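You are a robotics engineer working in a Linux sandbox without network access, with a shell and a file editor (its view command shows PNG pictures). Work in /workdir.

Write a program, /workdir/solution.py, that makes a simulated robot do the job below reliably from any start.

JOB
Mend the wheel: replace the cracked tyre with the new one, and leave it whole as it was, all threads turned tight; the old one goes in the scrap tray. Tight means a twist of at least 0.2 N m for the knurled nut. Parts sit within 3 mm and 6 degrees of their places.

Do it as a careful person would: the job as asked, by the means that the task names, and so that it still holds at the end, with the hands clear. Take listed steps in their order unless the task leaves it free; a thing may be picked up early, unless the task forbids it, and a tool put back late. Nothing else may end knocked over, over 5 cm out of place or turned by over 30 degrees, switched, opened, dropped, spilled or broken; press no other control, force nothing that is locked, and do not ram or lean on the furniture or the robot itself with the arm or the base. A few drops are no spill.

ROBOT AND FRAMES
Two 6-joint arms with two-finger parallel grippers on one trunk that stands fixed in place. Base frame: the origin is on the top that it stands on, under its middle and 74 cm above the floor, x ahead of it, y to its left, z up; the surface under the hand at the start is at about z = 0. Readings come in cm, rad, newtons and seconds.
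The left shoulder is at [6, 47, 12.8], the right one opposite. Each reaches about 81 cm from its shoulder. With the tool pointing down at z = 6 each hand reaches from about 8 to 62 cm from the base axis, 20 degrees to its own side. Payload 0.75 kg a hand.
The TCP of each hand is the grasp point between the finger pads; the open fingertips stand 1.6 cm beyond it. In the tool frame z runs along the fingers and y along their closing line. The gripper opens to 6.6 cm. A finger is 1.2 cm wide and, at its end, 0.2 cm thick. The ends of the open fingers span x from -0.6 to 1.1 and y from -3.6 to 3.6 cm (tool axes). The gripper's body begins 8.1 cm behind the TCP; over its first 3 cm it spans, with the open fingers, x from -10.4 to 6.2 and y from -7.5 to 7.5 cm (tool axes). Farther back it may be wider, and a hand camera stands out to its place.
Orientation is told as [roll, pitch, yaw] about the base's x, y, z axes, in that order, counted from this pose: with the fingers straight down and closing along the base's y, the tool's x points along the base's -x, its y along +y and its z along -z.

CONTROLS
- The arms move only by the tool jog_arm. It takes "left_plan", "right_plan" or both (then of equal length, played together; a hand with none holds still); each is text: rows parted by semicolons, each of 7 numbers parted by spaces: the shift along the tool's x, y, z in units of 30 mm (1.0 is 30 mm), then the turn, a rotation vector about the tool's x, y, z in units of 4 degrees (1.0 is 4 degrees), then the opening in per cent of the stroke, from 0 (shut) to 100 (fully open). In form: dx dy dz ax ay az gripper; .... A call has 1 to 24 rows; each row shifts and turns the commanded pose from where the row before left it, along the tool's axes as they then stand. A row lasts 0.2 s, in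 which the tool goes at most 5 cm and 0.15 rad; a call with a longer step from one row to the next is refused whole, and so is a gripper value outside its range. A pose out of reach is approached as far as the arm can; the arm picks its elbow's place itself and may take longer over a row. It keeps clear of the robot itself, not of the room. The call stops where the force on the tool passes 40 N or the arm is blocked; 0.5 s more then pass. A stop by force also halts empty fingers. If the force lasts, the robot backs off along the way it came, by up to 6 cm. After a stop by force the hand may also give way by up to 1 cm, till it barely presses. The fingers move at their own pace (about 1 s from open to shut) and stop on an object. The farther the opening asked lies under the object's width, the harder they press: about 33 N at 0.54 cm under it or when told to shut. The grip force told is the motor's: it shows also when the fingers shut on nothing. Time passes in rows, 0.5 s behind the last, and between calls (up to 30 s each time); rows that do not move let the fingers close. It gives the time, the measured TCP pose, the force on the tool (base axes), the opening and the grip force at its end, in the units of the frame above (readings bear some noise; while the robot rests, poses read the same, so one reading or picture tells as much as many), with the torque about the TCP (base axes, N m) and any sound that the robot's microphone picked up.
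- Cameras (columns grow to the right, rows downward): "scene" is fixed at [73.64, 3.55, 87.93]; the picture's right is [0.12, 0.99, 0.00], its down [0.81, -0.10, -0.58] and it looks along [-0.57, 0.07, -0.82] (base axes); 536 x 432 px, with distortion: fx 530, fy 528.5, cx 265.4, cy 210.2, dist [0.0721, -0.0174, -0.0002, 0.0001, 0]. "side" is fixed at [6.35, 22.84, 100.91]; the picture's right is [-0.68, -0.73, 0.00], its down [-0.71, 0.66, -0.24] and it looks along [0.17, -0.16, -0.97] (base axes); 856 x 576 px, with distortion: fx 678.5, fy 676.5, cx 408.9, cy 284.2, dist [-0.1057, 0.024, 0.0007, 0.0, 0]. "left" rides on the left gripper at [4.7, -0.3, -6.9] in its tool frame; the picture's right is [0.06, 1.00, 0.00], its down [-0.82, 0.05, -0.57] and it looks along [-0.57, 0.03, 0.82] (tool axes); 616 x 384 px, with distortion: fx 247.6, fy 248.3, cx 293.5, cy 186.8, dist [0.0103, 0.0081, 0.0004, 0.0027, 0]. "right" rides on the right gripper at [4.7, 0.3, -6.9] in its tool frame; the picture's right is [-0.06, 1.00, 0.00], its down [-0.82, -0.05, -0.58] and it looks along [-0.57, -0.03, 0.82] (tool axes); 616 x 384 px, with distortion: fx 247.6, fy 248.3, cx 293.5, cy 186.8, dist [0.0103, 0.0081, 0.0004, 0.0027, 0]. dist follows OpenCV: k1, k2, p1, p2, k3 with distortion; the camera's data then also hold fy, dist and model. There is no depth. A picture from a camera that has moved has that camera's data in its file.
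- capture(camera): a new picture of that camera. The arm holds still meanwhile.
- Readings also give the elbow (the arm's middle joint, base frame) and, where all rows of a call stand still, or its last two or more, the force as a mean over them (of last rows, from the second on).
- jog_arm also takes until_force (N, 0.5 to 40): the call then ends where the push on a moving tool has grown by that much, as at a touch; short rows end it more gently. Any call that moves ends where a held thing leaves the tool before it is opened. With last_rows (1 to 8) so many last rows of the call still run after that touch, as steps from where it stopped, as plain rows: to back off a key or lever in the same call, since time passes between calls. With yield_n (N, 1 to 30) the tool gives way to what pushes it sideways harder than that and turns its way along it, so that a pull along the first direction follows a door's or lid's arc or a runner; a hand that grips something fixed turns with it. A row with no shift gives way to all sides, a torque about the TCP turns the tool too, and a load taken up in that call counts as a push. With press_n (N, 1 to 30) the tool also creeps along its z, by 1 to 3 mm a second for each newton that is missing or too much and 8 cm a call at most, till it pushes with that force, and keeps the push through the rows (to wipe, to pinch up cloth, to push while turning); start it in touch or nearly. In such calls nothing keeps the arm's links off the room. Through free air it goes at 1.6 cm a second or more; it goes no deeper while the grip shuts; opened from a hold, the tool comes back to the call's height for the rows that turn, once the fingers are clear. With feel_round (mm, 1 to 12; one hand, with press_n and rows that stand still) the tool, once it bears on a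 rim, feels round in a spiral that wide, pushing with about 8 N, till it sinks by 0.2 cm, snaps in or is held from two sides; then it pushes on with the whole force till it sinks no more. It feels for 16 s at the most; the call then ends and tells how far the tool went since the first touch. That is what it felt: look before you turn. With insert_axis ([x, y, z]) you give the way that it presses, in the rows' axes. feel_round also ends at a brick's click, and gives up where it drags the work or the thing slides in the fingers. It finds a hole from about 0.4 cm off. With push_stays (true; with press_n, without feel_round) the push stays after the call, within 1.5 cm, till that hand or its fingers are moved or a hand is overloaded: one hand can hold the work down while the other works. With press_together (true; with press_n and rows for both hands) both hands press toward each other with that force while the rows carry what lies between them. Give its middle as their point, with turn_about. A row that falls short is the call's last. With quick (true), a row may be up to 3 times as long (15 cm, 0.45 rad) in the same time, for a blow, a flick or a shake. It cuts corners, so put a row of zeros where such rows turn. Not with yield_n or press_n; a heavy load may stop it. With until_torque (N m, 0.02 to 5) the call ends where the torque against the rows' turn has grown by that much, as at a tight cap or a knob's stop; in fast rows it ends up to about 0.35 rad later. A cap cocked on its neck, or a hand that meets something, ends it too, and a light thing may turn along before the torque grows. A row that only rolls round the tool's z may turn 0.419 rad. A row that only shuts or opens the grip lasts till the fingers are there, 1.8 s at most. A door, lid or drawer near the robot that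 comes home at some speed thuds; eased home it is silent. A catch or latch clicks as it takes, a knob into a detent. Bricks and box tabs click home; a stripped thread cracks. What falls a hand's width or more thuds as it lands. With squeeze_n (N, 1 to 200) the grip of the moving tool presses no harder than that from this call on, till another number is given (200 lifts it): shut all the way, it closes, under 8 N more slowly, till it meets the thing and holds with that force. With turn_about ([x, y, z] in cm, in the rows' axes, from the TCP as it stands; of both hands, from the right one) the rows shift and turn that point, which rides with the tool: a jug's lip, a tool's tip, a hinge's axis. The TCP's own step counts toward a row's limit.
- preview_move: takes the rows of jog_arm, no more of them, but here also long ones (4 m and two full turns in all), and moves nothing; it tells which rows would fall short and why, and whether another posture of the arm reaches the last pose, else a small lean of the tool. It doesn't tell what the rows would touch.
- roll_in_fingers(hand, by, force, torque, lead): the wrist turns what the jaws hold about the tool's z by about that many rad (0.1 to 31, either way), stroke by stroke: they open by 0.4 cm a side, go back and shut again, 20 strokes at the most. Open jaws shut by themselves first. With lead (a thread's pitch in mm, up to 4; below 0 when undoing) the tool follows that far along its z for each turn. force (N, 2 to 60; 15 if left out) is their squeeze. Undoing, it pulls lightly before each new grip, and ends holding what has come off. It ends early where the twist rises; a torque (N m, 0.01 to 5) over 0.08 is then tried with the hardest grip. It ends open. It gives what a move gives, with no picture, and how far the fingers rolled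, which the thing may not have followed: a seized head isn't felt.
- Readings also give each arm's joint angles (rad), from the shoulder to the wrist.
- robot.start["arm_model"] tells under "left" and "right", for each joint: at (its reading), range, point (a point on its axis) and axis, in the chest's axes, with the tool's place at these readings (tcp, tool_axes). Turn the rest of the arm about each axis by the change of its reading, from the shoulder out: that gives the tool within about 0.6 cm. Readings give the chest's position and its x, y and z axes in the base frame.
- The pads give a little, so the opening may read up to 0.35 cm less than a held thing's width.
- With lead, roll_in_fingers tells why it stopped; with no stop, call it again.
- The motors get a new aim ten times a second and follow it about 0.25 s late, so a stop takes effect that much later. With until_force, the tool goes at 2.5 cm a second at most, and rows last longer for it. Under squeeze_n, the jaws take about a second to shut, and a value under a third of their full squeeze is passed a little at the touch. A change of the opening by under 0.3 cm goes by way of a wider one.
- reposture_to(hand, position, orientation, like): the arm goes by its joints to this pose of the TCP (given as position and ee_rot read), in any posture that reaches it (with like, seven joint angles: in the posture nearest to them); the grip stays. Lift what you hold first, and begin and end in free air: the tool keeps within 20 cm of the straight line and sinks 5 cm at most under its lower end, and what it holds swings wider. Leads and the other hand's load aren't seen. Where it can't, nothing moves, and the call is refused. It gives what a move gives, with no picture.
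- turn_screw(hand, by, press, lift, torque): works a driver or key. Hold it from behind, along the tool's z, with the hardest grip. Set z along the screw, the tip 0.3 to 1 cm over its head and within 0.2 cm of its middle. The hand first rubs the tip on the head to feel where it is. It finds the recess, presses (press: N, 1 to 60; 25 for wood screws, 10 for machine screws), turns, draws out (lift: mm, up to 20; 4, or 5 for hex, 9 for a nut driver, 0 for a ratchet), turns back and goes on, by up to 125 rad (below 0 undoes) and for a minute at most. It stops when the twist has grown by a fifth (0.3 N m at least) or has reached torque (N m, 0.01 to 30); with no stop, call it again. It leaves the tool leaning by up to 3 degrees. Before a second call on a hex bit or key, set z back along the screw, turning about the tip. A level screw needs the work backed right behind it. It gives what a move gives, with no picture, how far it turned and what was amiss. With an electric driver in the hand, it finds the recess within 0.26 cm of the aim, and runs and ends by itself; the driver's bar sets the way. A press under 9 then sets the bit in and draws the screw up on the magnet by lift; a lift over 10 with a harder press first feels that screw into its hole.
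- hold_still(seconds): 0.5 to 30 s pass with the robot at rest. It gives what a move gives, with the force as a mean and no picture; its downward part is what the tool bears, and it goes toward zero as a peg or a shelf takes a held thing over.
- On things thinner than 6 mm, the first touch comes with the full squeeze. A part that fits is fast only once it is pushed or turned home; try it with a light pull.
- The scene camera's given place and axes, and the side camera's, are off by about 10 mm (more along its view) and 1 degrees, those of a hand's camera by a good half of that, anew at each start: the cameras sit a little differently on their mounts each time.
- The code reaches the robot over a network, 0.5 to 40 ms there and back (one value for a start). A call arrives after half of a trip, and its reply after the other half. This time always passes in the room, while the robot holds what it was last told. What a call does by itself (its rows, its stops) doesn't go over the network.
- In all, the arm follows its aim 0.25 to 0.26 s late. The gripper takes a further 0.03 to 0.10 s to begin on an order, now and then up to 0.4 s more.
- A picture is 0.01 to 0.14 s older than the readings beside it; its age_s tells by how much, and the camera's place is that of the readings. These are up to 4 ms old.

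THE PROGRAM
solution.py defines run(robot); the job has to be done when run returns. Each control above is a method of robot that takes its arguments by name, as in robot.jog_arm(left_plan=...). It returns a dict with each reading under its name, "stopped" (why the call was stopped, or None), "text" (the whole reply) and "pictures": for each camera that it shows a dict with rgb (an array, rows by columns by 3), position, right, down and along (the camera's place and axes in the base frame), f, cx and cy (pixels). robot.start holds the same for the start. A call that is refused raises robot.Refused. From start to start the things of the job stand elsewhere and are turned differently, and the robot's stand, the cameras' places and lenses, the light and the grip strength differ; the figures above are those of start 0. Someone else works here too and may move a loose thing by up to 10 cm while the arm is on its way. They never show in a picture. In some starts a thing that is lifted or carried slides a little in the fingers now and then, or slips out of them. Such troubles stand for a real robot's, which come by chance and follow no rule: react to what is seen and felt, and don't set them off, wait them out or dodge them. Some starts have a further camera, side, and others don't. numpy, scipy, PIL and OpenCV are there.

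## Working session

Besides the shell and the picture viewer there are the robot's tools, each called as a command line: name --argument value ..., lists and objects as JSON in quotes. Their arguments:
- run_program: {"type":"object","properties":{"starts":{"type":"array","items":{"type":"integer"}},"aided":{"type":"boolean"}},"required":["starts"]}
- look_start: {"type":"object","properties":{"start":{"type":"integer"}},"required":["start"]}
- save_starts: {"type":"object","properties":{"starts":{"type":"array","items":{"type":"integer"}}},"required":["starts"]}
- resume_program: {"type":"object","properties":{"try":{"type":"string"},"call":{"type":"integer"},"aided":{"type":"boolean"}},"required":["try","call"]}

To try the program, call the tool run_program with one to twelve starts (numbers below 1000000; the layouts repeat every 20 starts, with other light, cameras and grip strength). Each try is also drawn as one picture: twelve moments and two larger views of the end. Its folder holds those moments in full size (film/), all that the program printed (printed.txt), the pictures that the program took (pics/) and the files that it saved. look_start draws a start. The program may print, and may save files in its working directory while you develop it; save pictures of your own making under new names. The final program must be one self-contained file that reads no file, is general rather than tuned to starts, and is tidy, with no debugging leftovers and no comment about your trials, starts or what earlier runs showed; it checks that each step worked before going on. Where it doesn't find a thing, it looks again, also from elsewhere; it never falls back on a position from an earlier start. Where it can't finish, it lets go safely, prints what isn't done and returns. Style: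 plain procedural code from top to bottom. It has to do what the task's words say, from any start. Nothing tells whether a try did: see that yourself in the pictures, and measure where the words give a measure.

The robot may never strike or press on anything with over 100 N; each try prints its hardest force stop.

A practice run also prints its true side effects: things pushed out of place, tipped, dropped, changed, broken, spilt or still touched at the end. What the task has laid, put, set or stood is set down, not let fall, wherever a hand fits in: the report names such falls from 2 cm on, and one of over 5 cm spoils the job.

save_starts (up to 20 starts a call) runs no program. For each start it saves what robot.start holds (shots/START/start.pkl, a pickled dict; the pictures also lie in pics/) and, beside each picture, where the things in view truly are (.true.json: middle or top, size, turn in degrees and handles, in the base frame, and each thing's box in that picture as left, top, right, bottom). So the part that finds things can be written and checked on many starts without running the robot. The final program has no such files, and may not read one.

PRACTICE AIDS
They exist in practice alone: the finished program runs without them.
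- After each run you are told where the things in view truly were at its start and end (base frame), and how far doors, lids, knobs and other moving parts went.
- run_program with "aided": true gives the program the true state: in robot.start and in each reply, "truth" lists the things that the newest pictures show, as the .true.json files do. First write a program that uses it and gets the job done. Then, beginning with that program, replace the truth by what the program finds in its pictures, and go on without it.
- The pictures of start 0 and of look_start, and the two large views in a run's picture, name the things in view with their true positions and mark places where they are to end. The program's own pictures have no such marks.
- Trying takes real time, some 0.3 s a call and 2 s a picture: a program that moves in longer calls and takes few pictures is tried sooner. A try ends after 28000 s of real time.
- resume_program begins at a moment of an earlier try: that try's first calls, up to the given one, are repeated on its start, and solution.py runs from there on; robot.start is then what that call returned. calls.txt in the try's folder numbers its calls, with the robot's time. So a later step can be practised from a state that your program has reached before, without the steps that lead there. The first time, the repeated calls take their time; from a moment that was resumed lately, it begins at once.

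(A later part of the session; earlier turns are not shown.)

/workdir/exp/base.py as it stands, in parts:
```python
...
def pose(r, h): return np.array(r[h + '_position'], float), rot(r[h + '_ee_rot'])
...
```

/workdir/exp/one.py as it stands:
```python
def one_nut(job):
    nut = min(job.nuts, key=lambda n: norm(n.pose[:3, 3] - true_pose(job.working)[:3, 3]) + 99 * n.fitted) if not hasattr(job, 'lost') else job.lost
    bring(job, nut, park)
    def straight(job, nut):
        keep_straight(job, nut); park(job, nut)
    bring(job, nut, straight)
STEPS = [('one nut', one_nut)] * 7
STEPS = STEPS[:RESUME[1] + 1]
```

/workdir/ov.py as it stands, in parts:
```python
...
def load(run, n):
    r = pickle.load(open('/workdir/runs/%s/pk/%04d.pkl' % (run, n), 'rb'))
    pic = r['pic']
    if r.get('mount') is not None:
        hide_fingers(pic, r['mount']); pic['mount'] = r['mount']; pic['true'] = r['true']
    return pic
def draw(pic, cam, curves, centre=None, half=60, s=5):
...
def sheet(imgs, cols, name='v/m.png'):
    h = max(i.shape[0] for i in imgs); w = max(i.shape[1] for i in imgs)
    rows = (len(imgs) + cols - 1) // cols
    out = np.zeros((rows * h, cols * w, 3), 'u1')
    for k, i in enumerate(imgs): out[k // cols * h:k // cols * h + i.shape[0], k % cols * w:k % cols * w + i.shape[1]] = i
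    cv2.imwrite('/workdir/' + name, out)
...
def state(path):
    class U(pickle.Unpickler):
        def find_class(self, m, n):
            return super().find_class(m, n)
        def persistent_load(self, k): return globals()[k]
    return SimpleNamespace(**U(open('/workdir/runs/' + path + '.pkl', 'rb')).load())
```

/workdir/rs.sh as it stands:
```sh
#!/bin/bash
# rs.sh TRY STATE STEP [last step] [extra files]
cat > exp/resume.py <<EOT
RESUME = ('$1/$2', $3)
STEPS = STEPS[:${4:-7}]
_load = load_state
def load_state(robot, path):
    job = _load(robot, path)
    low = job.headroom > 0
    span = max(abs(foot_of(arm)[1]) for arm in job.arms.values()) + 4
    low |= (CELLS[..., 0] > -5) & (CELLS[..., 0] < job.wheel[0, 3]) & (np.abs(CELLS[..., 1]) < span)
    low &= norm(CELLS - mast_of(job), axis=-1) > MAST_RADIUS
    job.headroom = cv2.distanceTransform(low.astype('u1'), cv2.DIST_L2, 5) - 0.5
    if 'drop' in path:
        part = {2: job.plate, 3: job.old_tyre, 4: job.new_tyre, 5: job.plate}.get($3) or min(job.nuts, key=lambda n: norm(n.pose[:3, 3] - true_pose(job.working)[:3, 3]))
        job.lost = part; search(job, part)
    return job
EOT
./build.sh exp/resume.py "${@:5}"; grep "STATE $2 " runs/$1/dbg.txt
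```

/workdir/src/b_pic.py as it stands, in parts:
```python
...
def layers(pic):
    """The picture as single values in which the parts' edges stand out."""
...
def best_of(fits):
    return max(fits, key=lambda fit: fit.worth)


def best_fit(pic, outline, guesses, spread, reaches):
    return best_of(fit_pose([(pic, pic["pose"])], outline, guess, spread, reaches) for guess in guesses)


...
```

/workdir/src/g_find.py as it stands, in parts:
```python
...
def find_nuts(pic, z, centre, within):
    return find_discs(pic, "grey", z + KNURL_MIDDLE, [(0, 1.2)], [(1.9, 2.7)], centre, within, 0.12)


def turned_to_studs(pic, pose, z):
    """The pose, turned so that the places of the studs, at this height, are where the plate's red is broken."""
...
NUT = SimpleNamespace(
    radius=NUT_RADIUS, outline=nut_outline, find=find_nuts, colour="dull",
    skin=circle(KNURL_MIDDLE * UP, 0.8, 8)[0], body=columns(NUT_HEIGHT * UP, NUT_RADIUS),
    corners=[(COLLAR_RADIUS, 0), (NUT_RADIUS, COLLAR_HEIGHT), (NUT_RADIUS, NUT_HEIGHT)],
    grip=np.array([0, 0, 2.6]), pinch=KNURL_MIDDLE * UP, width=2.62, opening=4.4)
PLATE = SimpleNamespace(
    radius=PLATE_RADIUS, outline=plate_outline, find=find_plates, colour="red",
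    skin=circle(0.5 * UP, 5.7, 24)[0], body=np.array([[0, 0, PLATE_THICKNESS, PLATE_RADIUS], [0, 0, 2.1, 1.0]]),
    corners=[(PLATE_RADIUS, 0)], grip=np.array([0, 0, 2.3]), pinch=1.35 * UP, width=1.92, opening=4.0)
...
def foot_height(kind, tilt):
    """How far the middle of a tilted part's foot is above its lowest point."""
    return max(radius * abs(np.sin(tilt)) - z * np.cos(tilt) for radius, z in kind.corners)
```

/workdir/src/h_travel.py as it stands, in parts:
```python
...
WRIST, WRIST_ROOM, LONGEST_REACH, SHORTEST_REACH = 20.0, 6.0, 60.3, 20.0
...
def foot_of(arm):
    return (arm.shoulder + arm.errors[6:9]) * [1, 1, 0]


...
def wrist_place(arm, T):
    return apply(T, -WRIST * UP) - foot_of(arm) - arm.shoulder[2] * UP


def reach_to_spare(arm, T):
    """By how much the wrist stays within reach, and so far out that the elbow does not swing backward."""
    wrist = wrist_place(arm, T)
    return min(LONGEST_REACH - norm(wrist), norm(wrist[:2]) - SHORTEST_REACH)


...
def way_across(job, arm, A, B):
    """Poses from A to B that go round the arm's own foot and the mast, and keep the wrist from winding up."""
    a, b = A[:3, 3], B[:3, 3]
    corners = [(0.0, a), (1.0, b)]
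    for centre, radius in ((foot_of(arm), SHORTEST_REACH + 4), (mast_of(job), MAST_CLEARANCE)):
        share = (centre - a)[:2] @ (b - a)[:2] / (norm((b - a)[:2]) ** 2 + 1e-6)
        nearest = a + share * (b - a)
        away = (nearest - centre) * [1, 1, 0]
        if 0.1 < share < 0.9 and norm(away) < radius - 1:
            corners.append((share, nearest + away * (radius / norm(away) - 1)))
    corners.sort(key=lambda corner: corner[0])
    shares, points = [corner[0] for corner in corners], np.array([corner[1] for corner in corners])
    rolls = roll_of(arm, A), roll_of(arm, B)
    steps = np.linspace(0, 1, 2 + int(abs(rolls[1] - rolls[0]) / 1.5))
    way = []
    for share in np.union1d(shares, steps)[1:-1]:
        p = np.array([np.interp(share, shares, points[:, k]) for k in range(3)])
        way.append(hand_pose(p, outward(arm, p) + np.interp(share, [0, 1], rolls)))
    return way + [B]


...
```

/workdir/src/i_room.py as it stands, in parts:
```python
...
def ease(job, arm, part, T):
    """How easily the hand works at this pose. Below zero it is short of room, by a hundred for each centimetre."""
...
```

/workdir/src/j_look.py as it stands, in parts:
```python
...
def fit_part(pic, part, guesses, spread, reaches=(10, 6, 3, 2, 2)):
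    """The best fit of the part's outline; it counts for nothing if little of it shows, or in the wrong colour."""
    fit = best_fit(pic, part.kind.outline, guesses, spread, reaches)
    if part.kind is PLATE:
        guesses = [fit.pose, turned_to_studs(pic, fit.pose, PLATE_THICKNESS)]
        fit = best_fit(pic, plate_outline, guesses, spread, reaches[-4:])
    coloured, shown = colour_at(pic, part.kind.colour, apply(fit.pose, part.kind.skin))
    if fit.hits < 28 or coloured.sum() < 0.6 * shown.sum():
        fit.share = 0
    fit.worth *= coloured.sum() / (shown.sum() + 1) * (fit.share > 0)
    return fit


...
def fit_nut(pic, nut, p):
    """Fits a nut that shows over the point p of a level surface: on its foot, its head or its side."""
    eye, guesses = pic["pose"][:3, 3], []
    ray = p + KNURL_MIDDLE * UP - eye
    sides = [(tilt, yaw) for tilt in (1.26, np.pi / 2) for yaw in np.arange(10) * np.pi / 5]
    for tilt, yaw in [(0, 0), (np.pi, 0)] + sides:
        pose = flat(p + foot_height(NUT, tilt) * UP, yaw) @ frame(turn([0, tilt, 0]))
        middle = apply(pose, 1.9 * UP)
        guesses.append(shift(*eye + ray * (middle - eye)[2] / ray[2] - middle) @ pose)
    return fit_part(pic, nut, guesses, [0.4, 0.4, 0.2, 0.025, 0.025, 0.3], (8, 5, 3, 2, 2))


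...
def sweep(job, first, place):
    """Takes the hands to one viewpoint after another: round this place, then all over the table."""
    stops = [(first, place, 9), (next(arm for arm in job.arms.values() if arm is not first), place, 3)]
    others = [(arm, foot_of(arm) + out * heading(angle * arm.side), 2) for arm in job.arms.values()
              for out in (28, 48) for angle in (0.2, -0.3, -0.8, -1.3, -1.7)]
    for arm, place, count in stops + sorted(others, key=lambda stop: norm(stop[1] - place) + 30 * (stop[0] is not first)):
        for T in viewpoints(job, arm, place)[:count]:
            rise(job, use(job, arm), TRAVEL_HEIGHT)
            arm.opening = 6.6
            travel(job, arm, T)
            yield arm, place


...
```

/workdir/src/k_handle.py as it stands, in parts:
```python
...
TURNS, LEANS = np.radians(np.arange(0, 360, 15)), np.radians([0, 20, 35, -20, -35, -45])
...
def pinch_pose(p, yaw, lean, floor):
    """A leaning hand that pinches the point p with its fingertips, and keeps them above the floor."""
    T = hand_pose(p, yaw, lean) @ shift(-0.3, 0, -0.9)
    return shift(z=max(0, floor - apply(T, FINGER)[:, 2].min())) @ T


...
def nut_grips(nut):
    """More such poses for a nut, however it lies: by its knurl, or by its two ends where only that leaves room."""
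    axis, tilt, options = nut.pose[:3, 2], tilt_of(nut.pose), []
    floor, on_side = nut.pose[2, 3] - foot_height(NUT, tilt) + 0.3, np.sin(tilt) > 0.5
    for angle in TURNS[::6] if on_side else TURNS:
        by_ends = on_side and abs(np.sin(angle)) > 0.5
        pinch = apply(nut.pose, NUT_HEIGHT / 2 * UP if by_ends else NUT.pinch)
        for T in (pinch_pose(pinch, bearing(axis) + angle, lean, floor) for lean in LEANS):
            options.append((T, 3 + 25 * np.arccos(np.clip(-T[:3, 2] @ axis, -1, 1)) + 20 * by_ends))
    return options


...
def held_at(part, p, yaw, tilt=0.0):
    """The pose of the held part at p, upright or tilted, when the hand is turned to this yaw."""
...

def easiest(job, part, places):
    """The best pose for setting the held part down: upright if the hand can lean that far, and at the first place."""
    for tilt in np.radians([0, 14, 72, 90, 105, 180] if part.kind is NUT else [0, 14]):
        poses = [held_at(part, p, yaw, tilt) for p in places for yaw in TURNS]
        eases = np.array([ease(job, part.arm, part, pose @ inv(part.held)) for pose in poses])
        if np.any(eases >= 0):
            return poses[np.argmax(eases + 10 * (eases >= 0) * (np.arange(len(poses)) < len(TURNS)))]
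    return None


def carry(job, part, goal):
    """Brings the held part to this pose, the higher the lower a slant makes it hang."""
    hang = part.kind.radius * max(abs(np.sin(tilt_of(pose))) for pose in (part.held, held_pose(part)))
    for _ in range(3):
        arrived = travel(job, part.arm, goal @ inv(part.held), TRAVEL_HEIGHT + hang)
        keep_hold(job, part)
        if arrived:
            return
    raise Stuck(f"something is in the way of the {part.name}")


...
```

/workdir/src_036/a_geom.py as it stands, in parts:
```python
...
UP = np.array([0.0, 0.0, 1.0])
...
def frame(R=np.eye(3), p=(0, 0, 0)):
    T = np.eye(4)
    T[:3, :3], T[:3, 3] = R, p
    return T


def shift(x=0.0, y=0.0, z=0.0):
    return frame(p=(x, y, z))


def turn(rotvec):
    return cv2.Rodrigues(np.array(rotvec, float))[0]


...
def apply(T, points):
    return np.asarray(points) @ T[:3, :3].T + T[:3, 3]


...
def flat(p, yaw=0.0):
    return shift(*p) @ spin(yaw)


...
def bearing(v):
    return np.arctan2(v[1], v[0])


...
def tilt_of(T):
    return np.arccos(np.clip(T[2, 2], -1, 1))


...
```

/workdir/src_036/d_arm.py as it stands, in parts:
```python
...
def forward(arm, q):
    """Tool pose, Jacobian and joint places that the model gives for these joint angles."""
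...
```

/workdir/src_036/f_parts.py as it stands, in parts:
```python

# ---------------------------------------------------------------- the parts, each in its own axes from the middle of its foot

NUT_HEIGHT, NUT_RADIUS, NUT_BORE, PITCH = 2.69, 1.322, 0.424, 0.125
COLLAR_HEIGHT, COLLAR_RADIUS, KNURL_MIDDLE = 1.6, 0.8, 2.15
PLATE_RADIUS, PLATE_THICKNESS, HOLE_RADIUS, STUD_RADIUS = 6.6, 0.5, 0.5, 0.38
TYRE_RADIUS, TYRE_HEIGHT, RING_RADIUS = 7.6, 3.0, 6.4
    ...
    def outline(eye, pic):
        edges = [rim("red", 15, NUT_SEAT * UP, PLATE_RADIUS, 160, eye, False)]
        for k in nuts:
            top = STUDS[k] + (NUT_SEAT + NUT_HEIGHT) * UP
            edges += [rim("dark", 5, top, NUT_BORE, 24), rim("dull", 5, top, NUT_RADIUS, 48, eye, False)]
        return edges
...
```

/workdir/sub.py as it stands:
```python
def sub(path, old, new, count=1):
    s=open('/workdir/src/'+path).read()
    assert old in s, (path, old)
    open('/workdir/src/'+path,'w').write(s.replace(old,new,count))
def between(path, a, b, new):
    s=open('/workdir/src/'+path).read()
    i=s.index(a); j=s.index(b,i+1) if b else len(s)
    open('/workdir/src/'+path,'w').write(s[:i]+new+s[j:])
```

View /workdir/v/m.png

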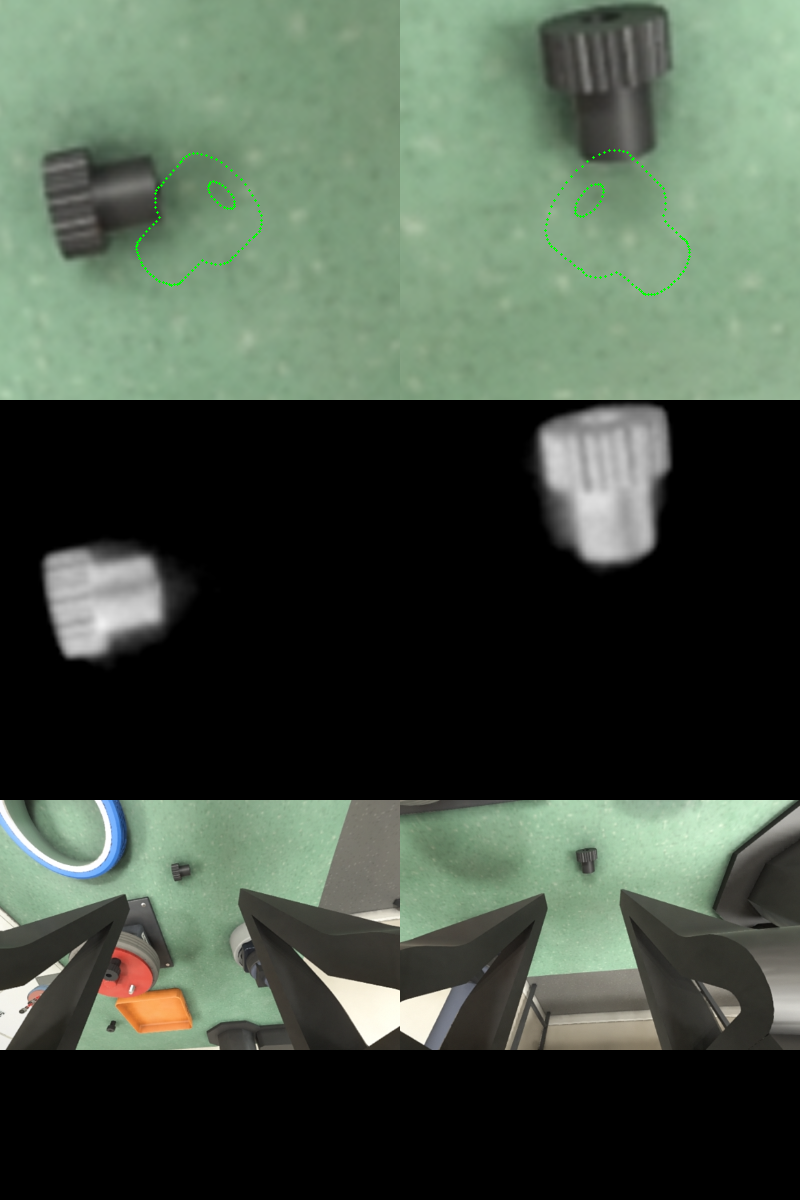

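```bash
cd /workdir && cat > t20.py <<'EOF'
from ov import *
import sys
run=sys.argv[1]; ims=[]; ims2=[]; full=[]
P=np.array([float(a) for a in sys.argv[2].split(',')])
for n in sys.argv[3:]:
    pic=load(run,int(n))
    nut=SimpleNamespace(kind=NUT,pose=shift(*P))
    fit=best_of([fit_nut(pic,nut,p) for _,p in find_nuts(pic,0,P,4)]); print(n,fit.hits,fit.share,fit.pose[:3,3],np.degrees(tilt_of(fit.pose)))
    E=NUT.outline(apply(inv(fit.pose),pic['pose'][:3,3]),pic)
    c=apply(fit.pose,1.5*UP)
    ims.append(draw(pic,pic['pose'],[(apply(fit.pose,e.points),G) for e in E],c,40,6))
    p2=dict(pic); L=layers(pic)['dull']; p2['rgb']=np.repeat(np.clip(255+L*6,0,255).astype('u1')[...,None],3,2)
    ims2.append(draw(p2,pic['pose'],[(apply(fit.pose,e.points),G) for e in E],c,40,6))
sheet(ims+ims2,len(ims))
EOF
python3 t20.py 045_start26 13,-18,1.3 275 278
```

```text
275 97 0.941747572815534 [ 12.972 -18.296   1.297] 89.6775364324592
278 63 0.5431034482758621 [ 12.811 -18.126   0.759] 72.25536850137657
```

View /workdir/v/m.png

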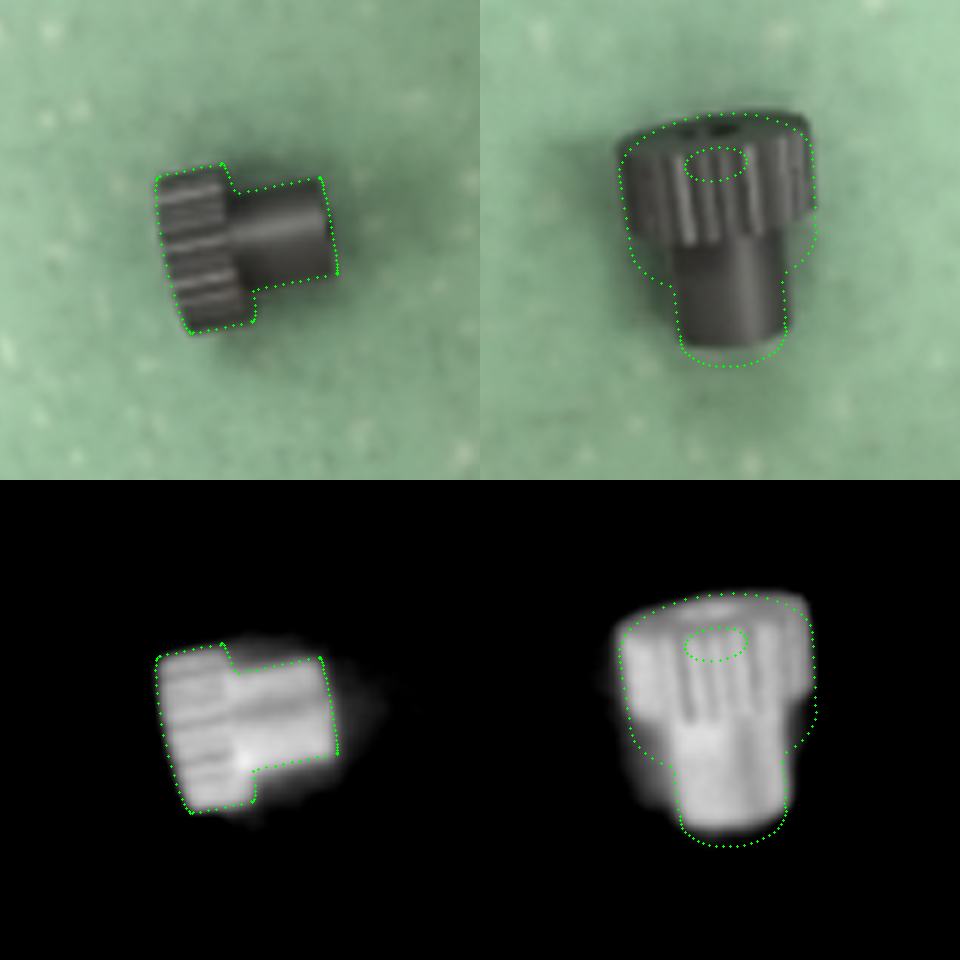

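```bash
cd /workdir && cat > t21.py <<'EOF'
from ov import *
pic=load('045_start26',278); P=np.array([13,-18,1.3])
nut=SimpleNamespace(kind=NUT,pose=shift(*P))
print(find_nuts(pic,0,P,4))
p=find_nuts(pic,0,P,4)[0][1]
eye = pic["pose"][:3, 3]
ray = p + KNURL_MIDDLE * UP - eye
for tilt in (1.26,np.pi/2):
  for yaw in (-0.63,0,0.63):
    pose = flat(p + foot_height(NUT, tilt) * UP, yaw) @ frame(turn([0, tilt, 0]))
    for m in (1.9,1.5):
        middle = apply(pose, m * UP)
        g=shift(*eye + ray * (middle - eye)[2] / ray[2] - middle) @ pose
        for reaches in ((8,5,3,2,2),(12,8,5,3,2,2)):
            f=fit_part(pic, nut, [g], [0.4, 0.4, 0.2, 0.025, 0.025, 0.3], reaches)
            print(round(tilt,2),yaw,m,len(reaches),g[:3,3],f.hits,'%.2f'%f.share,f.pose[:3,3],np.degrees(tilt_of(f.pose)).round(1), np.degrees(bearing(f.pose[:3,2])).round())
EOF
python3 t21.py
```

```text
[(0.7666589617729187, array([ 14.56, -18.24,   0.  ])), (0.35094285011291504, array([ 15.76, -18.36,   0.  ])), (0.2770855724811554, array([ 14.56, -19.44,   0.  ])), (0.26373618841171265, array([ 13.36, -18.24,   0.  ]))]
1.26 -0.63 1.9 5 [ 12.904 -17.133   0.769] 35 0.30 [ 12.944 -17.162   0.763] 72.4 -33.0
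1.26 -0.63 1.9 6 [ 12.904 -17.133   0.769] 32 0.28 [ 12.904 -17.241   0.757] 72.3 -30.0
1.26 -0.63 1.5 5 [ 13.183 -17.351   0.769] 29 0.24 [ 13.226 -17.452   0.743] 72.2 -31.0
1.26 -0.63 1.5 6 [ 13.183 -17.351   0.769] 34 0.29 [ 13.23  -17.495   0.782] 72.4 -28.0
1.26 0 1.9 5 [ 12.557 -18.199   0.769] 63 0.54 [ 12.811 -18.126   0.759] 72.3 -2.0
1.26 0 1.9 6 [ 12.557 -18.199   0.769] 66 0.57 [ 12.86  -18.181   0.753] 72.2 -1.0
1.26 0 1.5 5 [ 12.908 -18.192   0.769] 61 0.53 [ 13.047 -18.233   0.768] 72.3 0.0
1.26 0 1.5 6 [ 12.908 -18.192   0.769] 64 0.55 [ 13.043 -18.234   0.766] 72.3 0.0
1.26 0.63 1.9 5 [ 12.904 -19.264   0.769] 37 0.31 [ 12.986 -19.31    0.757] 72.2 35.0
1.26 0.63 1.9 6 [ 12.904 -19.264   0.769] 37 0.31 [ 12.996 -19.294   0.765] 72.2 35.0
1.26 0.63 1.5 5 [ 13.183 -19.034   0.769] 26 0.00 [ 13.271 -19.054   0.765] 72.1 42.0
1.26 0.63 1.5 6 [ 13.183 -19.034   0.769] 30 0.25 [ 13.242 -18.818   0.758] 72.1 39.0
1.57 -0.63 1.9 5 [ 12.824 -17.078   1.322] 33 0.27 [ 12.907 -17.083   1.306] 90.0 -31.0
1.57 -0.63 1.9 6 [ 12.824 -17.078   1.322] 32 0.26 [ 12.857 -17.126   1.292] 90.1 -28.0
1.57 -0.63 1.5 5 [ 13.147 -17.314   1.322] 30 0.25 [ 13.253 -17.386   1.307] 90.0 -32.0
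1.57 -0.63 1.5 6 [ 13.147 -17.314   1.322] 37 0.30 [ 13.203 -17.349   1.324] 90.2 -24.0
1.57 0 1.9 5 [ 12.459 -18.197   1.322] 54 0.44 [ 12.566 -18.119   1.325] 89.9 -2.0
1.57 0 1.9 6 [ 12.459 -18.197   1.322] 56 0.46 [ 12.601 -18.129   1.355] 90.0 -2.0
1.57 0 1.5 5 [ 12.859 -18.197   1.322] 107 0.88 [ 13.024 -18.193   1.316] 90.0 -0.0
1.57 0 1.5 6 [ 12.859 -18.197   1.322] 107 0.88 [ 13.024 -18.193   1.32 ] 90.0 -0.0
1.57 0.63 1.9 5 [ 12.824 -19.317   1.322] 19 0.00 [ 12.913 -19.413   1.314] 89.9 34.0
1.57 0.63 1.9 6 [ 12.824 -19.317   1.322] 19 0.00 [ 12.956 -19.272   1.312] 90.0 28.0
1.57 0.63 1.5 5 [ 13.147 -19.081   1.322] 26 0.00 [ 13.306 -19.086   1.296] 90.0 38.0
1.57 0.63 1.5 6 [ 13.147 -19.081   1.322] 23 0.00 [ 13.247 -19.053   1.307] 90.1 32.0
```

```bash
cd /workdir && python3 - <<'EOF'
from sub import *
sub('src/j_look.py','''    fit = best_fit(pic, part.kind.outline, guesses, spread, reaches)
    if part.kind is PLATE:
        guesses = [fit.pose, turned_to_studs(pic, fit.pose, PLATE_THICKNESS)]
        fit = best_fit(pic, plate_outline, guesses, spread, reaches[-4:])
''','''    fit = best_fit(pic, part.kind.outline, guesses, spread, reaches)
    if part.kind is PLATE:
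        guesses = [fit.pose, turned_to_studs(pic, fit.pose, PLATE_THICKNESS)]
        fit = best_fit(pic, plate_outline, guesses, spread, reaches[-4:])
    if part.kind is NUT and np.sin(tilt_of(fit.pose)) > 0.8:
        knurl = flat(apply(fit.pose, KNURL_MIDDLE * UP), bearing(fit.pose[:3, 2]))
        guesses = [knurl @ frame(turn([0, tilt, 0]), [along, 0, 0]) @ shift(z=-KNURL_MIDDLE)
                   for tilt in NUT_LYING for along in (0, 0.4, -0.4)]
        fit = best_fit(pic, nut_outline, [fit.pose] + guesses, spread, reaches[-4:])
''')
sub('src/j_look.py','for tilt in (1.26, np.pi / 2) for yaw','for tilt in NUT_LYING for yaw')
sub('src/f_parts.py','''COLLAR_HEIGHT, COLLAR_RADIUS, KNURL_MIDDLE = 1.6, 0.8, 2.15
''','''COLLAR_HEIGHT, COLLAR_RADIUS, KNURL_MIDDLE, NUT_LYING = 1.6, 0.8, 2.15, np.radians([72, 90])
''')
sub('src/f_parts.py','# ---------------------------------------------------------------- the parts, each in its own axes from the middle of its foot','# ---------------------------------------------------------------- the parts, each measured from the middle of its foot')
sub('src/j_look.py','''    for arm, place, count in stops + sorted(others, key=lambda stop: norm(stop[1] - place) + 30 * (stop[0] is not first)):
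''','''    others.sort(key=lambda stop: norm(stop[1] - place) + 30 * (stop[0] is not first))
    for arm, place, count in stops + others:
''')
EOF
python3 t20.py 045_start26 13,-18,1.3 275 278; grep -v "^#.* jog_\|^#.* hold\|    down\|cand\|picture" runs/047_start31/dbg.txt | cut -c1-150 | head -80; grep -n "leant" runs/047_start31/dbg.txt | cut -c1-400
```

```text
275 97 0.941747572815534 [ 12.972 -18.296   1.297] 89.6775364324592
278 63 0.5431034482758621 [ 12.811 -18.126   0.759] 72.25536850137657
   SEARCH nut [('new tyre', [14.1, -28.4, 1.5], -77.0, 0), ('clamp pla', [16.5, -4.5, 9.9], -90.0, 0), ('knurled n', [20.5, -4.5, 10.7], -90.0, 0), ('
   found nut 83 0.68 [21.05 15.03  1.46] tilt 90.3
===== one nut
   grip left [19.31 16.33  2.4 ] yaw -37 lean 20 -16.9
   found nut 108 0.87 [21.1  15.08  2.26] tilt 89.6
   grip left [19.36 16.38  3.22] yaw -37 lean 20 -15.3
   see nut 97 0.85 [21.03 15.18  2.09] tilt 90.7
   see nut 82 0.80 [21.08 15.11  1.9 ] tilt 91.0
   held nut 61 0.87 [-0.05  0.1   0.03 -0.24  0.22 -0.43] tilt 69.0
   held nut 68 0.96 [-0.06  0.    0.12  0.07  0.1   0.12] tilt 68.9
   see nut 57 0.50 [31.79 40.86  0.84] tilt 72.1
   SEARCH nut [('new tyre', [14.1, -28.4, 1.5], -77.0, 0), ('clamp pla', [16.5, -4.5, 9.9], -90.0, 0), ('knurled n', [20.5, -4.5, 10.7], -90.0, 0), ('
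   found nut 108 0.88 [31.66 40.99  1.32] tilt 90.0
   grip left [29.55 41.51  2.27] yaw -14 lean 20 -14.5
   found nut 109 0.88 [31.62 40.94  1.42] tilt 90.0
   grip left [29.51 41.47  2.37] yaw -14 lean 20 -14.5
   see nut 112 0.99 [31.59 40.98  1.5 ] tilt 90.7
   see nut 94 0.91 [31.58 41.03  1.53] tilt 90.9
   held nut 59 0.84 [ 0.    0.09  0.01 -0.07 -0.11 -0.13] tilt 70.1
   NOTE askew nut 70.06080398575845
   held nut 69 0.97 [-0.02 -0.02  0.03  0.29 -0.06  0.54] tilt 70.1
   see nut 53 0.47 [31.91 40.94  0.88] tilt 71.7
   SEARCH nut [('new tyre', [14.1, -28.4, 1.5], -77.0, 0), ('clamp pla', [16.5, -4.5, 9.9], -90.0, 0), ('knurled n', [20.5, -4.5, 10.7], -90.0, 0), ('
   found nut 103 0.84 [31.8  41.05  1.33] tilt 89.9
   ASTRAY nut [('new tyre', [14.1, -28.4, 1.5], -77.0, 0), ('clamp pla', [16.5, -4.5, 9.9], -90.0, 0), ('knurled n', [20.5, -4.5, 10.7], -90.0, 0), ('
STATE drop170 after call 170
   SEARCH nut [('new tyre', [14.1, -28.4, 1.5], -77.0, 0), ('clamp pla', [16.5, -4.5, 9.9], -90.0, 0), ('knurled n', [20.5, -4.5, 10.7], -90.0, 0), ('
   found nut 109 0.89 [31.78 41.    1.4 ] tilt 90.1
   grip left [29.67 41.54  2.34] yaw -14 lean 20 -14.4
   found nut 114 0.92 [31.79 41.02  1.44] tilt 89.8
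   grip left [29.68 41.56  2.4 ] yaw -14 lean 20 -14.2
   see nut 108 0.96 [31.7  41.11  1.51] tilt 90.8
   see nut 87 0.84 [31.69 41.12  1.54] tilt 91.0
   held nut 59 0.86 [-0.09 -0.03 -0.02  0.41 -0.11  0.78] tilt 70.1
   NOTE askew nut 70.12389047316006
   held nut 66 0.96 [-0.   -0.    0.01  0.01  0.01  0.03] tilt 70.1
   see nut 105 0.92 [32.07 40.85  1.03] tilt 74.1
   ASTRAY nut [('new tyre', [14.1, -28.4, 1.5], -77.0, 0), ('clamp pla', [16.5, -4.5, 9.9], -90.0, 0), ('knurled n', [20.5, -4.5, 10.7], -90.0, 0), ('
STATE drop197 after call 197
   SEARCH nut [('new tyre', [14.1, -28.4, 1.5], -77.0, 0), ('clamp pla', [16.5, -4.5, 9.9], -90.0, 0), ('knurled n', [20.5, -4.5, 10.7], -90.0, 0), ('
   found nut 116 0.98 [32.13 40.84  1.07] tilt 74.6
   grip left [30.1  41.39  2.59] yaw -15 lean 20 -7.2
   found nut 116 0.98 [32.12 40.82  1.08] tilt 75.1
   grip left [30.09 41.38  2.58] yaw -15 lean 20 -7.4
   see nut 95 0.93 [32.11 40.9   1.02] tilt 75.6
   see nut 77 0.86 [32.12 40.91  0.99] tilt 75.3
   held nut 47 0.80 [-0.03  0.05 -0.04 -1.17  0.92 -1.15] tilt 53.9
   NOTE askew nut 53.86565250015816
   held nut 57 0.97 [-0.04  0.    0.03 -0.04 -0.36 -0.03] tilt 54.2
   see nut 87 0.97 [32.17 41.31  0.07] tilt 0.2
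   ASTRAY nut [('new tyre', [14.1, -28.4, 1.5], -77.0, 0), ('clamp pla', [16.5, -4.5, 9.9], -90.0, 0), ('knurled n', [20.5, -4.5, 10.7], -90.0, 0), ('
STATE drop226 after call 226
   SEARCH nut [('new tyre', [14.1, -28.4, 1.5], -77.0, 0), ('clamp pla', [16.5, -4.5, 9.9], -90.0, 0), ('knurled n', [20.5, -4.5, 10.7], -90.0, 0), ('
   found nut 89 1.00 [32.19 41.34  0.04] tilt 0.2
   grip left [32.2  41.34  2.64] yaw -16 lean 0 23.9
   found nut 89 0.99 [32.21 41.32 -0.01] tilt 0.0
   grip left [32.21 41.33  2.59] yaw -16 lean 0 23.9
   see nut 88 0.99 [32.17 41.36  0.13] tilt 0.3
   see nut 90 0.92 [32.14 41.34  0.18] tilt 0.7
   held nut 59 0.89 [0.02 0.05 0.01 0.02 0.18 0.01] tilt 0.4
   held nut 64 0.98 [-0.01  0.    0.01 -0.03  0.   -0.  ] tilt 0.4
   see nut 87 0.98 [32.21 40.93  0.13] tilt 0.2
STATE step2 after call 256
112:#106 t=210.7 jog_ l [16.68 27.22 19.8 ] yaw -27.8 lean [0.5 0.8] F [-1.5  0.  -0.6] T [0.04, 0.07, -0.02] gap 6.56 0.0  the left upper arm leant on something, up to 42 N | stopped in row 15 (left hand): the arm was blocked (upper arm on something outside); the commanded pose is now the measured oneTraceback (most recent call last):
  File "<stdin>", line 2, in <module>
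  File "/workdir/sub.py", line 2, in sub
    s=open('/workdir/src/'+path).read()
      ~~~~^^^^^^^^^^^^^^^^^^^^^^
FileNotFoundError: [Errno 2] No such file or directory: '/workdir/src/src/j_look.py'
```

```bash
cd /workdir && python3 - <<'EOF'
from sub import *
sub('j_look.py','''    fit = best_fit(pic, part.kind.outline, guesses, spread, reaches)
    if part.kind is PLATE:
        guesses = [fit.pose, turned_to_studs(pic, fit.pose, PLATE_THICKNESS)]
        fit = best_fit(pic, plate_outline, guesses, spread, reaches[-4:])
''','''    fit = best_fit(pic, part.kind.outline, guesses, spread, reaches)
    if part.kind is PLATE:
        guesses = [fit.pose, turned_to_studs(pic, fit.pose, PLATE_THICKNESS)]
        fit = best_fit(pic, plate_outline, guesses, spread, reaches[-4:])
    if part.kind is NUT and np.sin(tilt_of(fit.pose)) > 0.8:
        knurl = flat(apply(fit.pose, KNURL_MIDDLE * UP), bearing(fit.pose[:3, 2]))
        guesses = [knurl @ frame(turn([0, tilt, 0]), [along, 0, 0]) @ shift(z=-KNURL_MIDDLE)
                   for tilt in NUT_LYING for along in (0, 0.4, -0.4)]
        fit = best_fit(pic, nut_outline, [fit.pose] + guesses, spread, reaches[-4:])
''')
sub('j_look.py','for tilt in (1.26, np.pi / 2) for yaw','for tilt in NUT_LYING for yaw')
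sub('f_parts.py','''COLLAR_HEIGHT, COLLAR_RADIUS, KNURL_MIDDLE = 1.6, 0.8, 2.15
''','''COLLAR_HEIGHT, COLLAR_RADIUS, KNURL_MIDDLE, NUT_LYING = 1.6, 0.8, 2.15, np.radians([72, 90])
''')
sub('f_parts.py','# ---------------------------------------------------------------- the parts, each in its own axes from the middle of its foot','# ---------------------------------------------------------------- the parts, each measured from the middle of its foot')
sub('j_look.py','''    for arm, place, count in stops + sorted(others, key=lambda stop: norm(stop[1] - place) + 30 * (stop[0] is not first)):
''','''    others.sort(key=lambda stop: norm(stop[1] - place) + 30 * (stop[0] is not first))
    for arm, place, count in stops + others:
''')
EOF
python3 t20.py 045_start26 13,-18,1.3 275 278; sed -n 95,120p runs/047_start31/dbg.txt | cut -c1-170; ls runs/047_start31 runs/047_start31/film; sed -n 104,107p runs/047_start31/calls.txt | cut -c1-200
```

```text
275 100 0.970873786407767 [ 12.969 -18.264   1.393] 89.84292237135354
278 107 0.8770491803278688 [ 13.036 -18.193   1.372] 90.1344954143878
     cand 18 0.00 [ 9.41 53.57  1.34] tilt 90.1
     cand 20 0.00 [33.13 19.74  0.79] tilt 72.1
     cand 17 0.00 [ 8.28 36.38  0.79] tilt 72.2
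#102 t=201.8 jog_ l [26.49 39.11 19.83] yaw -16.6 lean [-0.5 -0.4] F [-2.8  0.8 -0.7] T [0.06, 0.01, -0.01] gap 6.56 0.1  
#103 picture left
     cand 0 0.00 [25.96 28.9  13.47] tilt 1.4
     cand 46 0.40 [19.83 16.99  1.3 ] tilt 90.2
     cand 19 0.00 [43.46 20.86  0.77] tilt 72.2
     cand 41 0.36 [48.81 18.39  1.3 ] tilt 90.1
     cand 13 0.00 [25.52 58.05  1.35] tilt 90.0
#104 t=206.2 jog_ l [27.82 35.58 20.03] yaw 56.7 lean [0. 0.] F [-3.5  2.   0. ] T [-0.01, 0.03, -0.01] gap 6.56 0.1  
#105 picture left
     cand 0 0.00 [25.96 28.9  13.47] tilt 1.4
     cand 12 0.00 [44.16 20.14  1.33] tilt 90.0
     cand 19 0.00 [10.06 57.12  0.84] tilt 72.2
     cand 17 0.00 [ 9.99 40.78  0.79] tilt 72.1
     cand 24 0.00 [12.14 56.18  0.83] tilt 72.2
#106 t=210.7 jog_ l [16.68 27.22 19.8 ] yaw -27.8 lean [0.5 0.8] F [-1.5  0.  -0.6] T [0.04, 0.07, -0.02] gap 6.56 0.0  the left upper arm leant on something, up to 42 N 
#107 picture left
     cand 9 0.00 [25.94 29.09 13.46] tilt 1.4
     cand 0 0.00 [17.64 -5.07 10.  ] tilt 0.0
     cand 0 0.00 [11.55 -1.76 10.  ] tilt 0.0
     cand 0 0.00 [11.73 -8.68 10.  ] tilt 0.0
     cand 41 0.67 [21.61 14.87  1.28] tilt 90.0
     cand 37 0.32 [33.73 21.03  1.37] tilt 89.8
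     cand 29 0.25 [8.53 2.43 1.29] tilt 90.1
runs/047_start31:
calls.txt
dbg.txt
drop170.pkl
drop197.pkl
drop226.pkl
film
film.png
moves.pkl
pics
pk
printed.txt
solution.py
step2.pkl

runs/047_start31/film:
00_0s.png
01_26s.png
02_54s.png
03_82s.png
04_111s.png
05_139s.png
06_177s.png
07_224s.png
08_267s.png
09_288s.png
10_333s.png
11_382s.png
104 206.2 s jog_arm
105 206.2 s capture
106 210.7 s jog_arm
107 210.7 s capture
```

View /workdir/runs/047_start31/film.png

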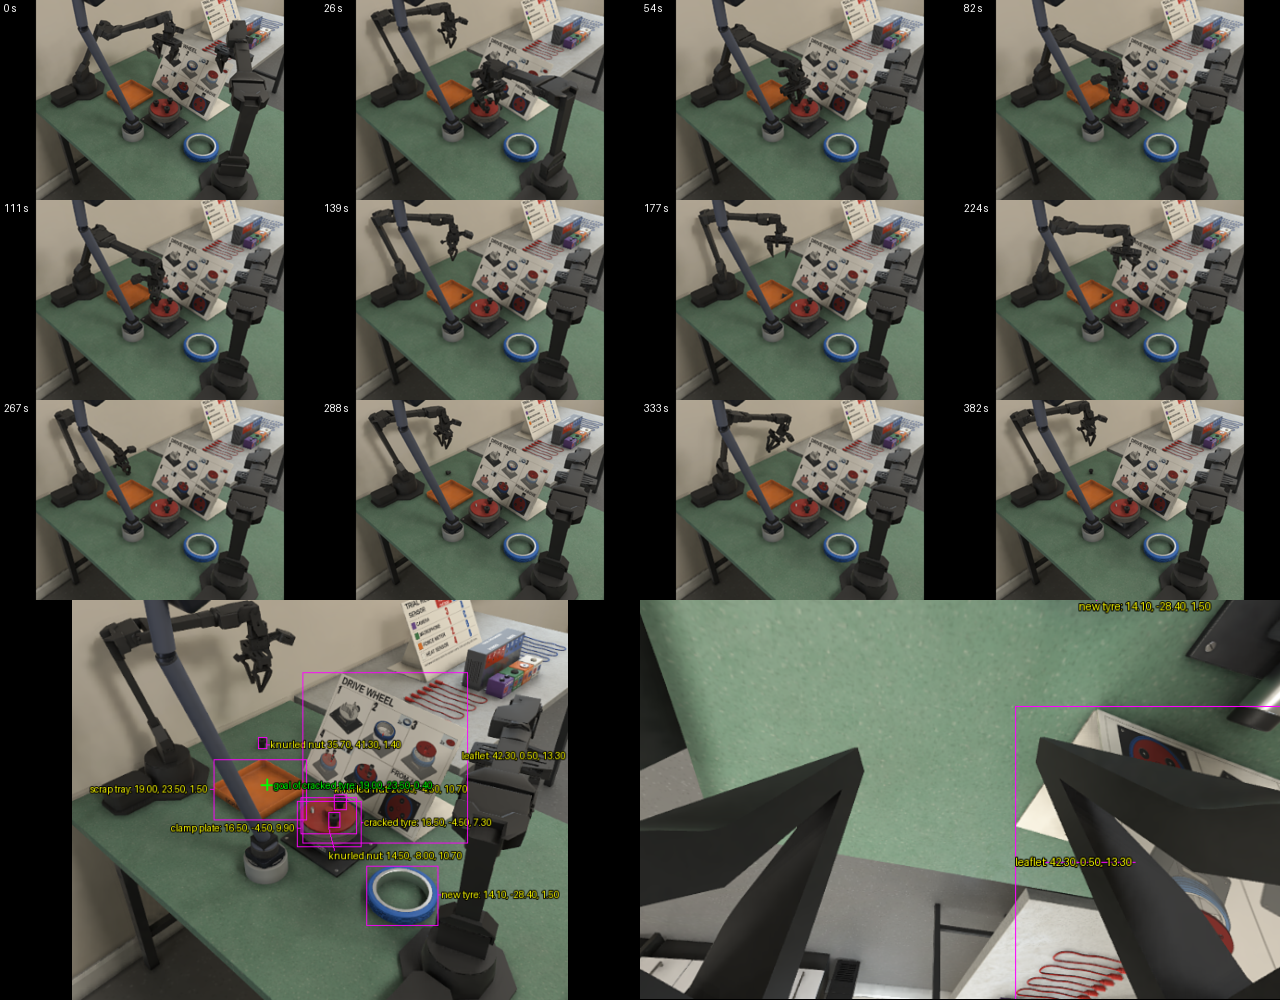

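```bash
cd /workdir && grep -l "leant on" runs/*/dbg.txt; grep -h "leant on" runs/0[3-4]*/dbg.txt | cut -c1-250 | head -20; python3 - <<'EOF'
from ov import *
job=state('047_start31/drop170')
for a in job.arms.values(): print(a.name, foot_of(a), a.shoulder)
import pickle
r=pickle.load(open('runs/047_start31/pk/0107.pkl','rb')); print(r['q'], forward(job.arms['left'], r['q'])[2])
EOF
```

```text
runs/012_start1/dbg.txt
runs/017_start7/dbg.txt
runs/035_start6/dbg.txt
runs/047_start31/dbg.txt
#85 t=158.7 jog_ l [41.82 46.31 16.3 ] yaw -52.4 lean [ 25.2 -32.5] F [ 1.4 -0.9  3.1] T [0.09, 0.04, 0.02] gap 4.4 0.1  the left forearm leant on something, up to 16 N
#86 t=159.8 jog_ l [41.63 46.28 15.12] yaw -52.2 lean [ 24.6 -32.6] F [-0.6  0.1 -2.9] T [0.15, -0.04, 0.03] gap 4.4 0.1  the left forearm leant on something, up to 18 N | stopped in row 3 (left hand): the arm was blocked; the commanded pose is now t
#91 t=166.5 jog_ l [41.92 46.7  15.65] yaw -49.6 lean [ 25.4 -31.4] F [4.4 0.8 0. ] T [0.11, 0.01, 0.07] gap 4.4 0.0  the left forearm leant on something, up to 9 N
#92 t=168.0 jog_ l [41.58 47.11  9.67] yaw -50.1 lean [ 26.  -30.8] F [ 0.7  0.1 -3.1] T [0.04, -0.04, 0.14] gap 4.4 0.2  the left forearm leant on something, up to 18 N | stopped in row 5 (left hand): the arm was blocked; the commanded pose is now t
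#106 t=210.7 jog_ l [16.68 27.22 19.8 ] yaw -27.8 lean [0.5 0.8] F [-1.5  0.  -0.6] T [0.04, 0.07, -0.02] gap 6.56 0.0  the left upper arm leant on something, up to 42 N | stopped in row 15 (left hand): the arm was blocked (upper arm on something out
left [ 2.793 46.477  0.   ] [ 5.99 46.99 12.78]
right [  3.236 -47.823   0.   ] [  5.99 -47.01  12.78]
[ 0.994 -0.386  2.06  -0.079  1.461  0.391] [[ 5.99  46.99   7.98 ]
 [ 5.99  46.99  12.78 ]
 [ 2.831 51.832 42.815]
 [13.688 35.163 40.764]
 [19.118 26.822 39.741]
 [19.843 27.209 29.292]]
```

```bash
cd /workdir && python3 - <<'EOF'
from sub import *
sub('h_travel.py','''    """By how much the wrist stays within reach, and so far out that the elbow does not swing backward."""
    wrist = wrist_place(arm, T)
    return min(LONGEST_REACH - norm(wrist), norm(wrist[:2]) - SHORTEST_REACH)
''','''    """By how much the wrist stays within reach, and so far out that the elbow swings neither back nor aside."""
    wrist = wrist_place(arm, T)
    slope = np.arcsin(wrist[2] / norm(wrist)) + np.arccos(min(norm(wrist) / LONGEST_REACH, 1))
    aside = LONGEST_REACH / 2 * min(np.cos(slope), 0) * np.sin(bearing(wrist)) * arm.side
    return min(LONGEST_REACH - norm(wrist), norm(wrist[:2]) - SHORTEST_REACH, 3 * (2 - aside))
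''')
sub('h_travel.py','(foot_of(arm), SHORTEST_REACH + 4)','(foot_of(arm), SHORTEST_REACH + 7)')
between('k_handle.py','def easiest(','def carry(','''def ease_of_righting(job, nut, pose):
    """How easily the nut, lying so, is taken by a hand that leans far enough to stand it up afterwards."""
    knurl, yaw = apply(pose, NUT.pinch), bearing(pose[:3, 2])
    grips = pinch_pose(knurl, yaw, 0.6, 0.3), pinch_pose(knurl, yaw + np.pi, -0.6, 0.3)
    return max(0, *(ease(job, nut.arm, nut, T) for T in grips))


def easiest(job, part, places):
    """The best pose for setting the held part down: upright if the hand can lean that far, and at the first place."""
    for tilt in np.radians([0, 14, 72, 90, 105, 180] if part.kind is NUT else [0, 14]):
        poses = [(held_at(part, p, yaw, tilt), p is places[0]) for p in places for yaw in TURNS]
        options = [(ease(job, part.arm, part, pose @ inv(part.held)), first, pose) for pose, first in poses]
        options = [(easy + 10 * first + (2 * ease_of_righting(job, part, pose) if 1 < tilt < 2 else 0), pose)
                   for easy, first, pose in options if easy >= 0]
        if options:
            return max(options, key=lambda option: option[0])[1]
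    return None


''')
sub('k_handle.py','''            options.append((T, 3 + 25 * np.arccos(np.clip(-T[:3, 2] @ axis, -1, 1)) + 20 * by_ends))
''','''            askew = np.arccos(np.clip(-T[:3, 2] @ axis, -1, 1))
            options.append((T, 3 + 25 * askew + 8 * (askew > 1.05) + 20 * by_ends))
''')
EOF
cat sub.py; ./rs.sh 044_start31 drop69 1 7 exp/one.py
```

```text
def sub(path, old, new, count=1):
    s=open('/workdir/src/'+path).read()
    assert old in s, (path, old)
    open('/workdir/src/'+path,'w').write(s.replace(old,new,count))
def between(path, a, b, new):
    s=open('/workdir/src/'+path).read()
    i=s.index(a); j=s.index(b,i+1) if b else len(s)
    open('/workdir/src/'+path,'w').write(s[:i]+new+s[j:])
STATE drop69 after call 69
```

resume_program --try "044_start31" --call 69 --aided true

```text
start 31: the program ran to its end; ended at 354 s after 93 calls; force stops 0; side effects: none; picture: runs/048_start31/film.png
truly, at the start (base frame, cm): new tyre middle [14.1, -28.4, 1.5], turned -77.0 degrees; clamp plate middle [16.5, -4.5, 9.9], turned -90.0 degrees; knurled nut middle [20.5, -4.5, 10.7], turned -90.0 degrees; knurled nut middle [14.5, -1.0, 10.7], turned -90.0 degrees; knurled nut middle [14.5, -8.0, 10.7], turned -90.0 degrees; cracked tyre middle [16.5, -4.5, 7.3], turned -90.0 degrees; scrap top [19.0, 23.5, 0.4], turned -90.0 degrees; leaflet middle [42.3, 0.5, 13.3], turned -95.0 degrees; scrap tray middle [19.0, 23.5, 1.5], turned -90.0 degrees
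truly, at the end (base frame, cm): new tyre middle [14.1, -28.4, 1.5], turned -77.0 degrees; clamp plate middle [16.5, -4.5, 9.9], turned -90.0 degrees; knurled nut middle [20.5, -4.5, 10.7], turned -90.0 degrees; knurled nut middle [23.3, 16.4, 1.7], turned -129.0 degrees; knurled nut middle [14.5, -8.0, 10.7], turned -90.0 degrees; cracked tyre middle [16.5, -4.5, 7.3], turned -90.0 degrees; scrap top [19.0, 23.5, 0.4], turned -90.0 degrees; scrap tray middle [19.0, 23.5, 1.5], turned -90.0 degrees; leaflet middle [42.3, 0.5, 13.3], turned -95.0 degrees
Stopped: the nut lies where no hand can take it. Not done: one nut.
```

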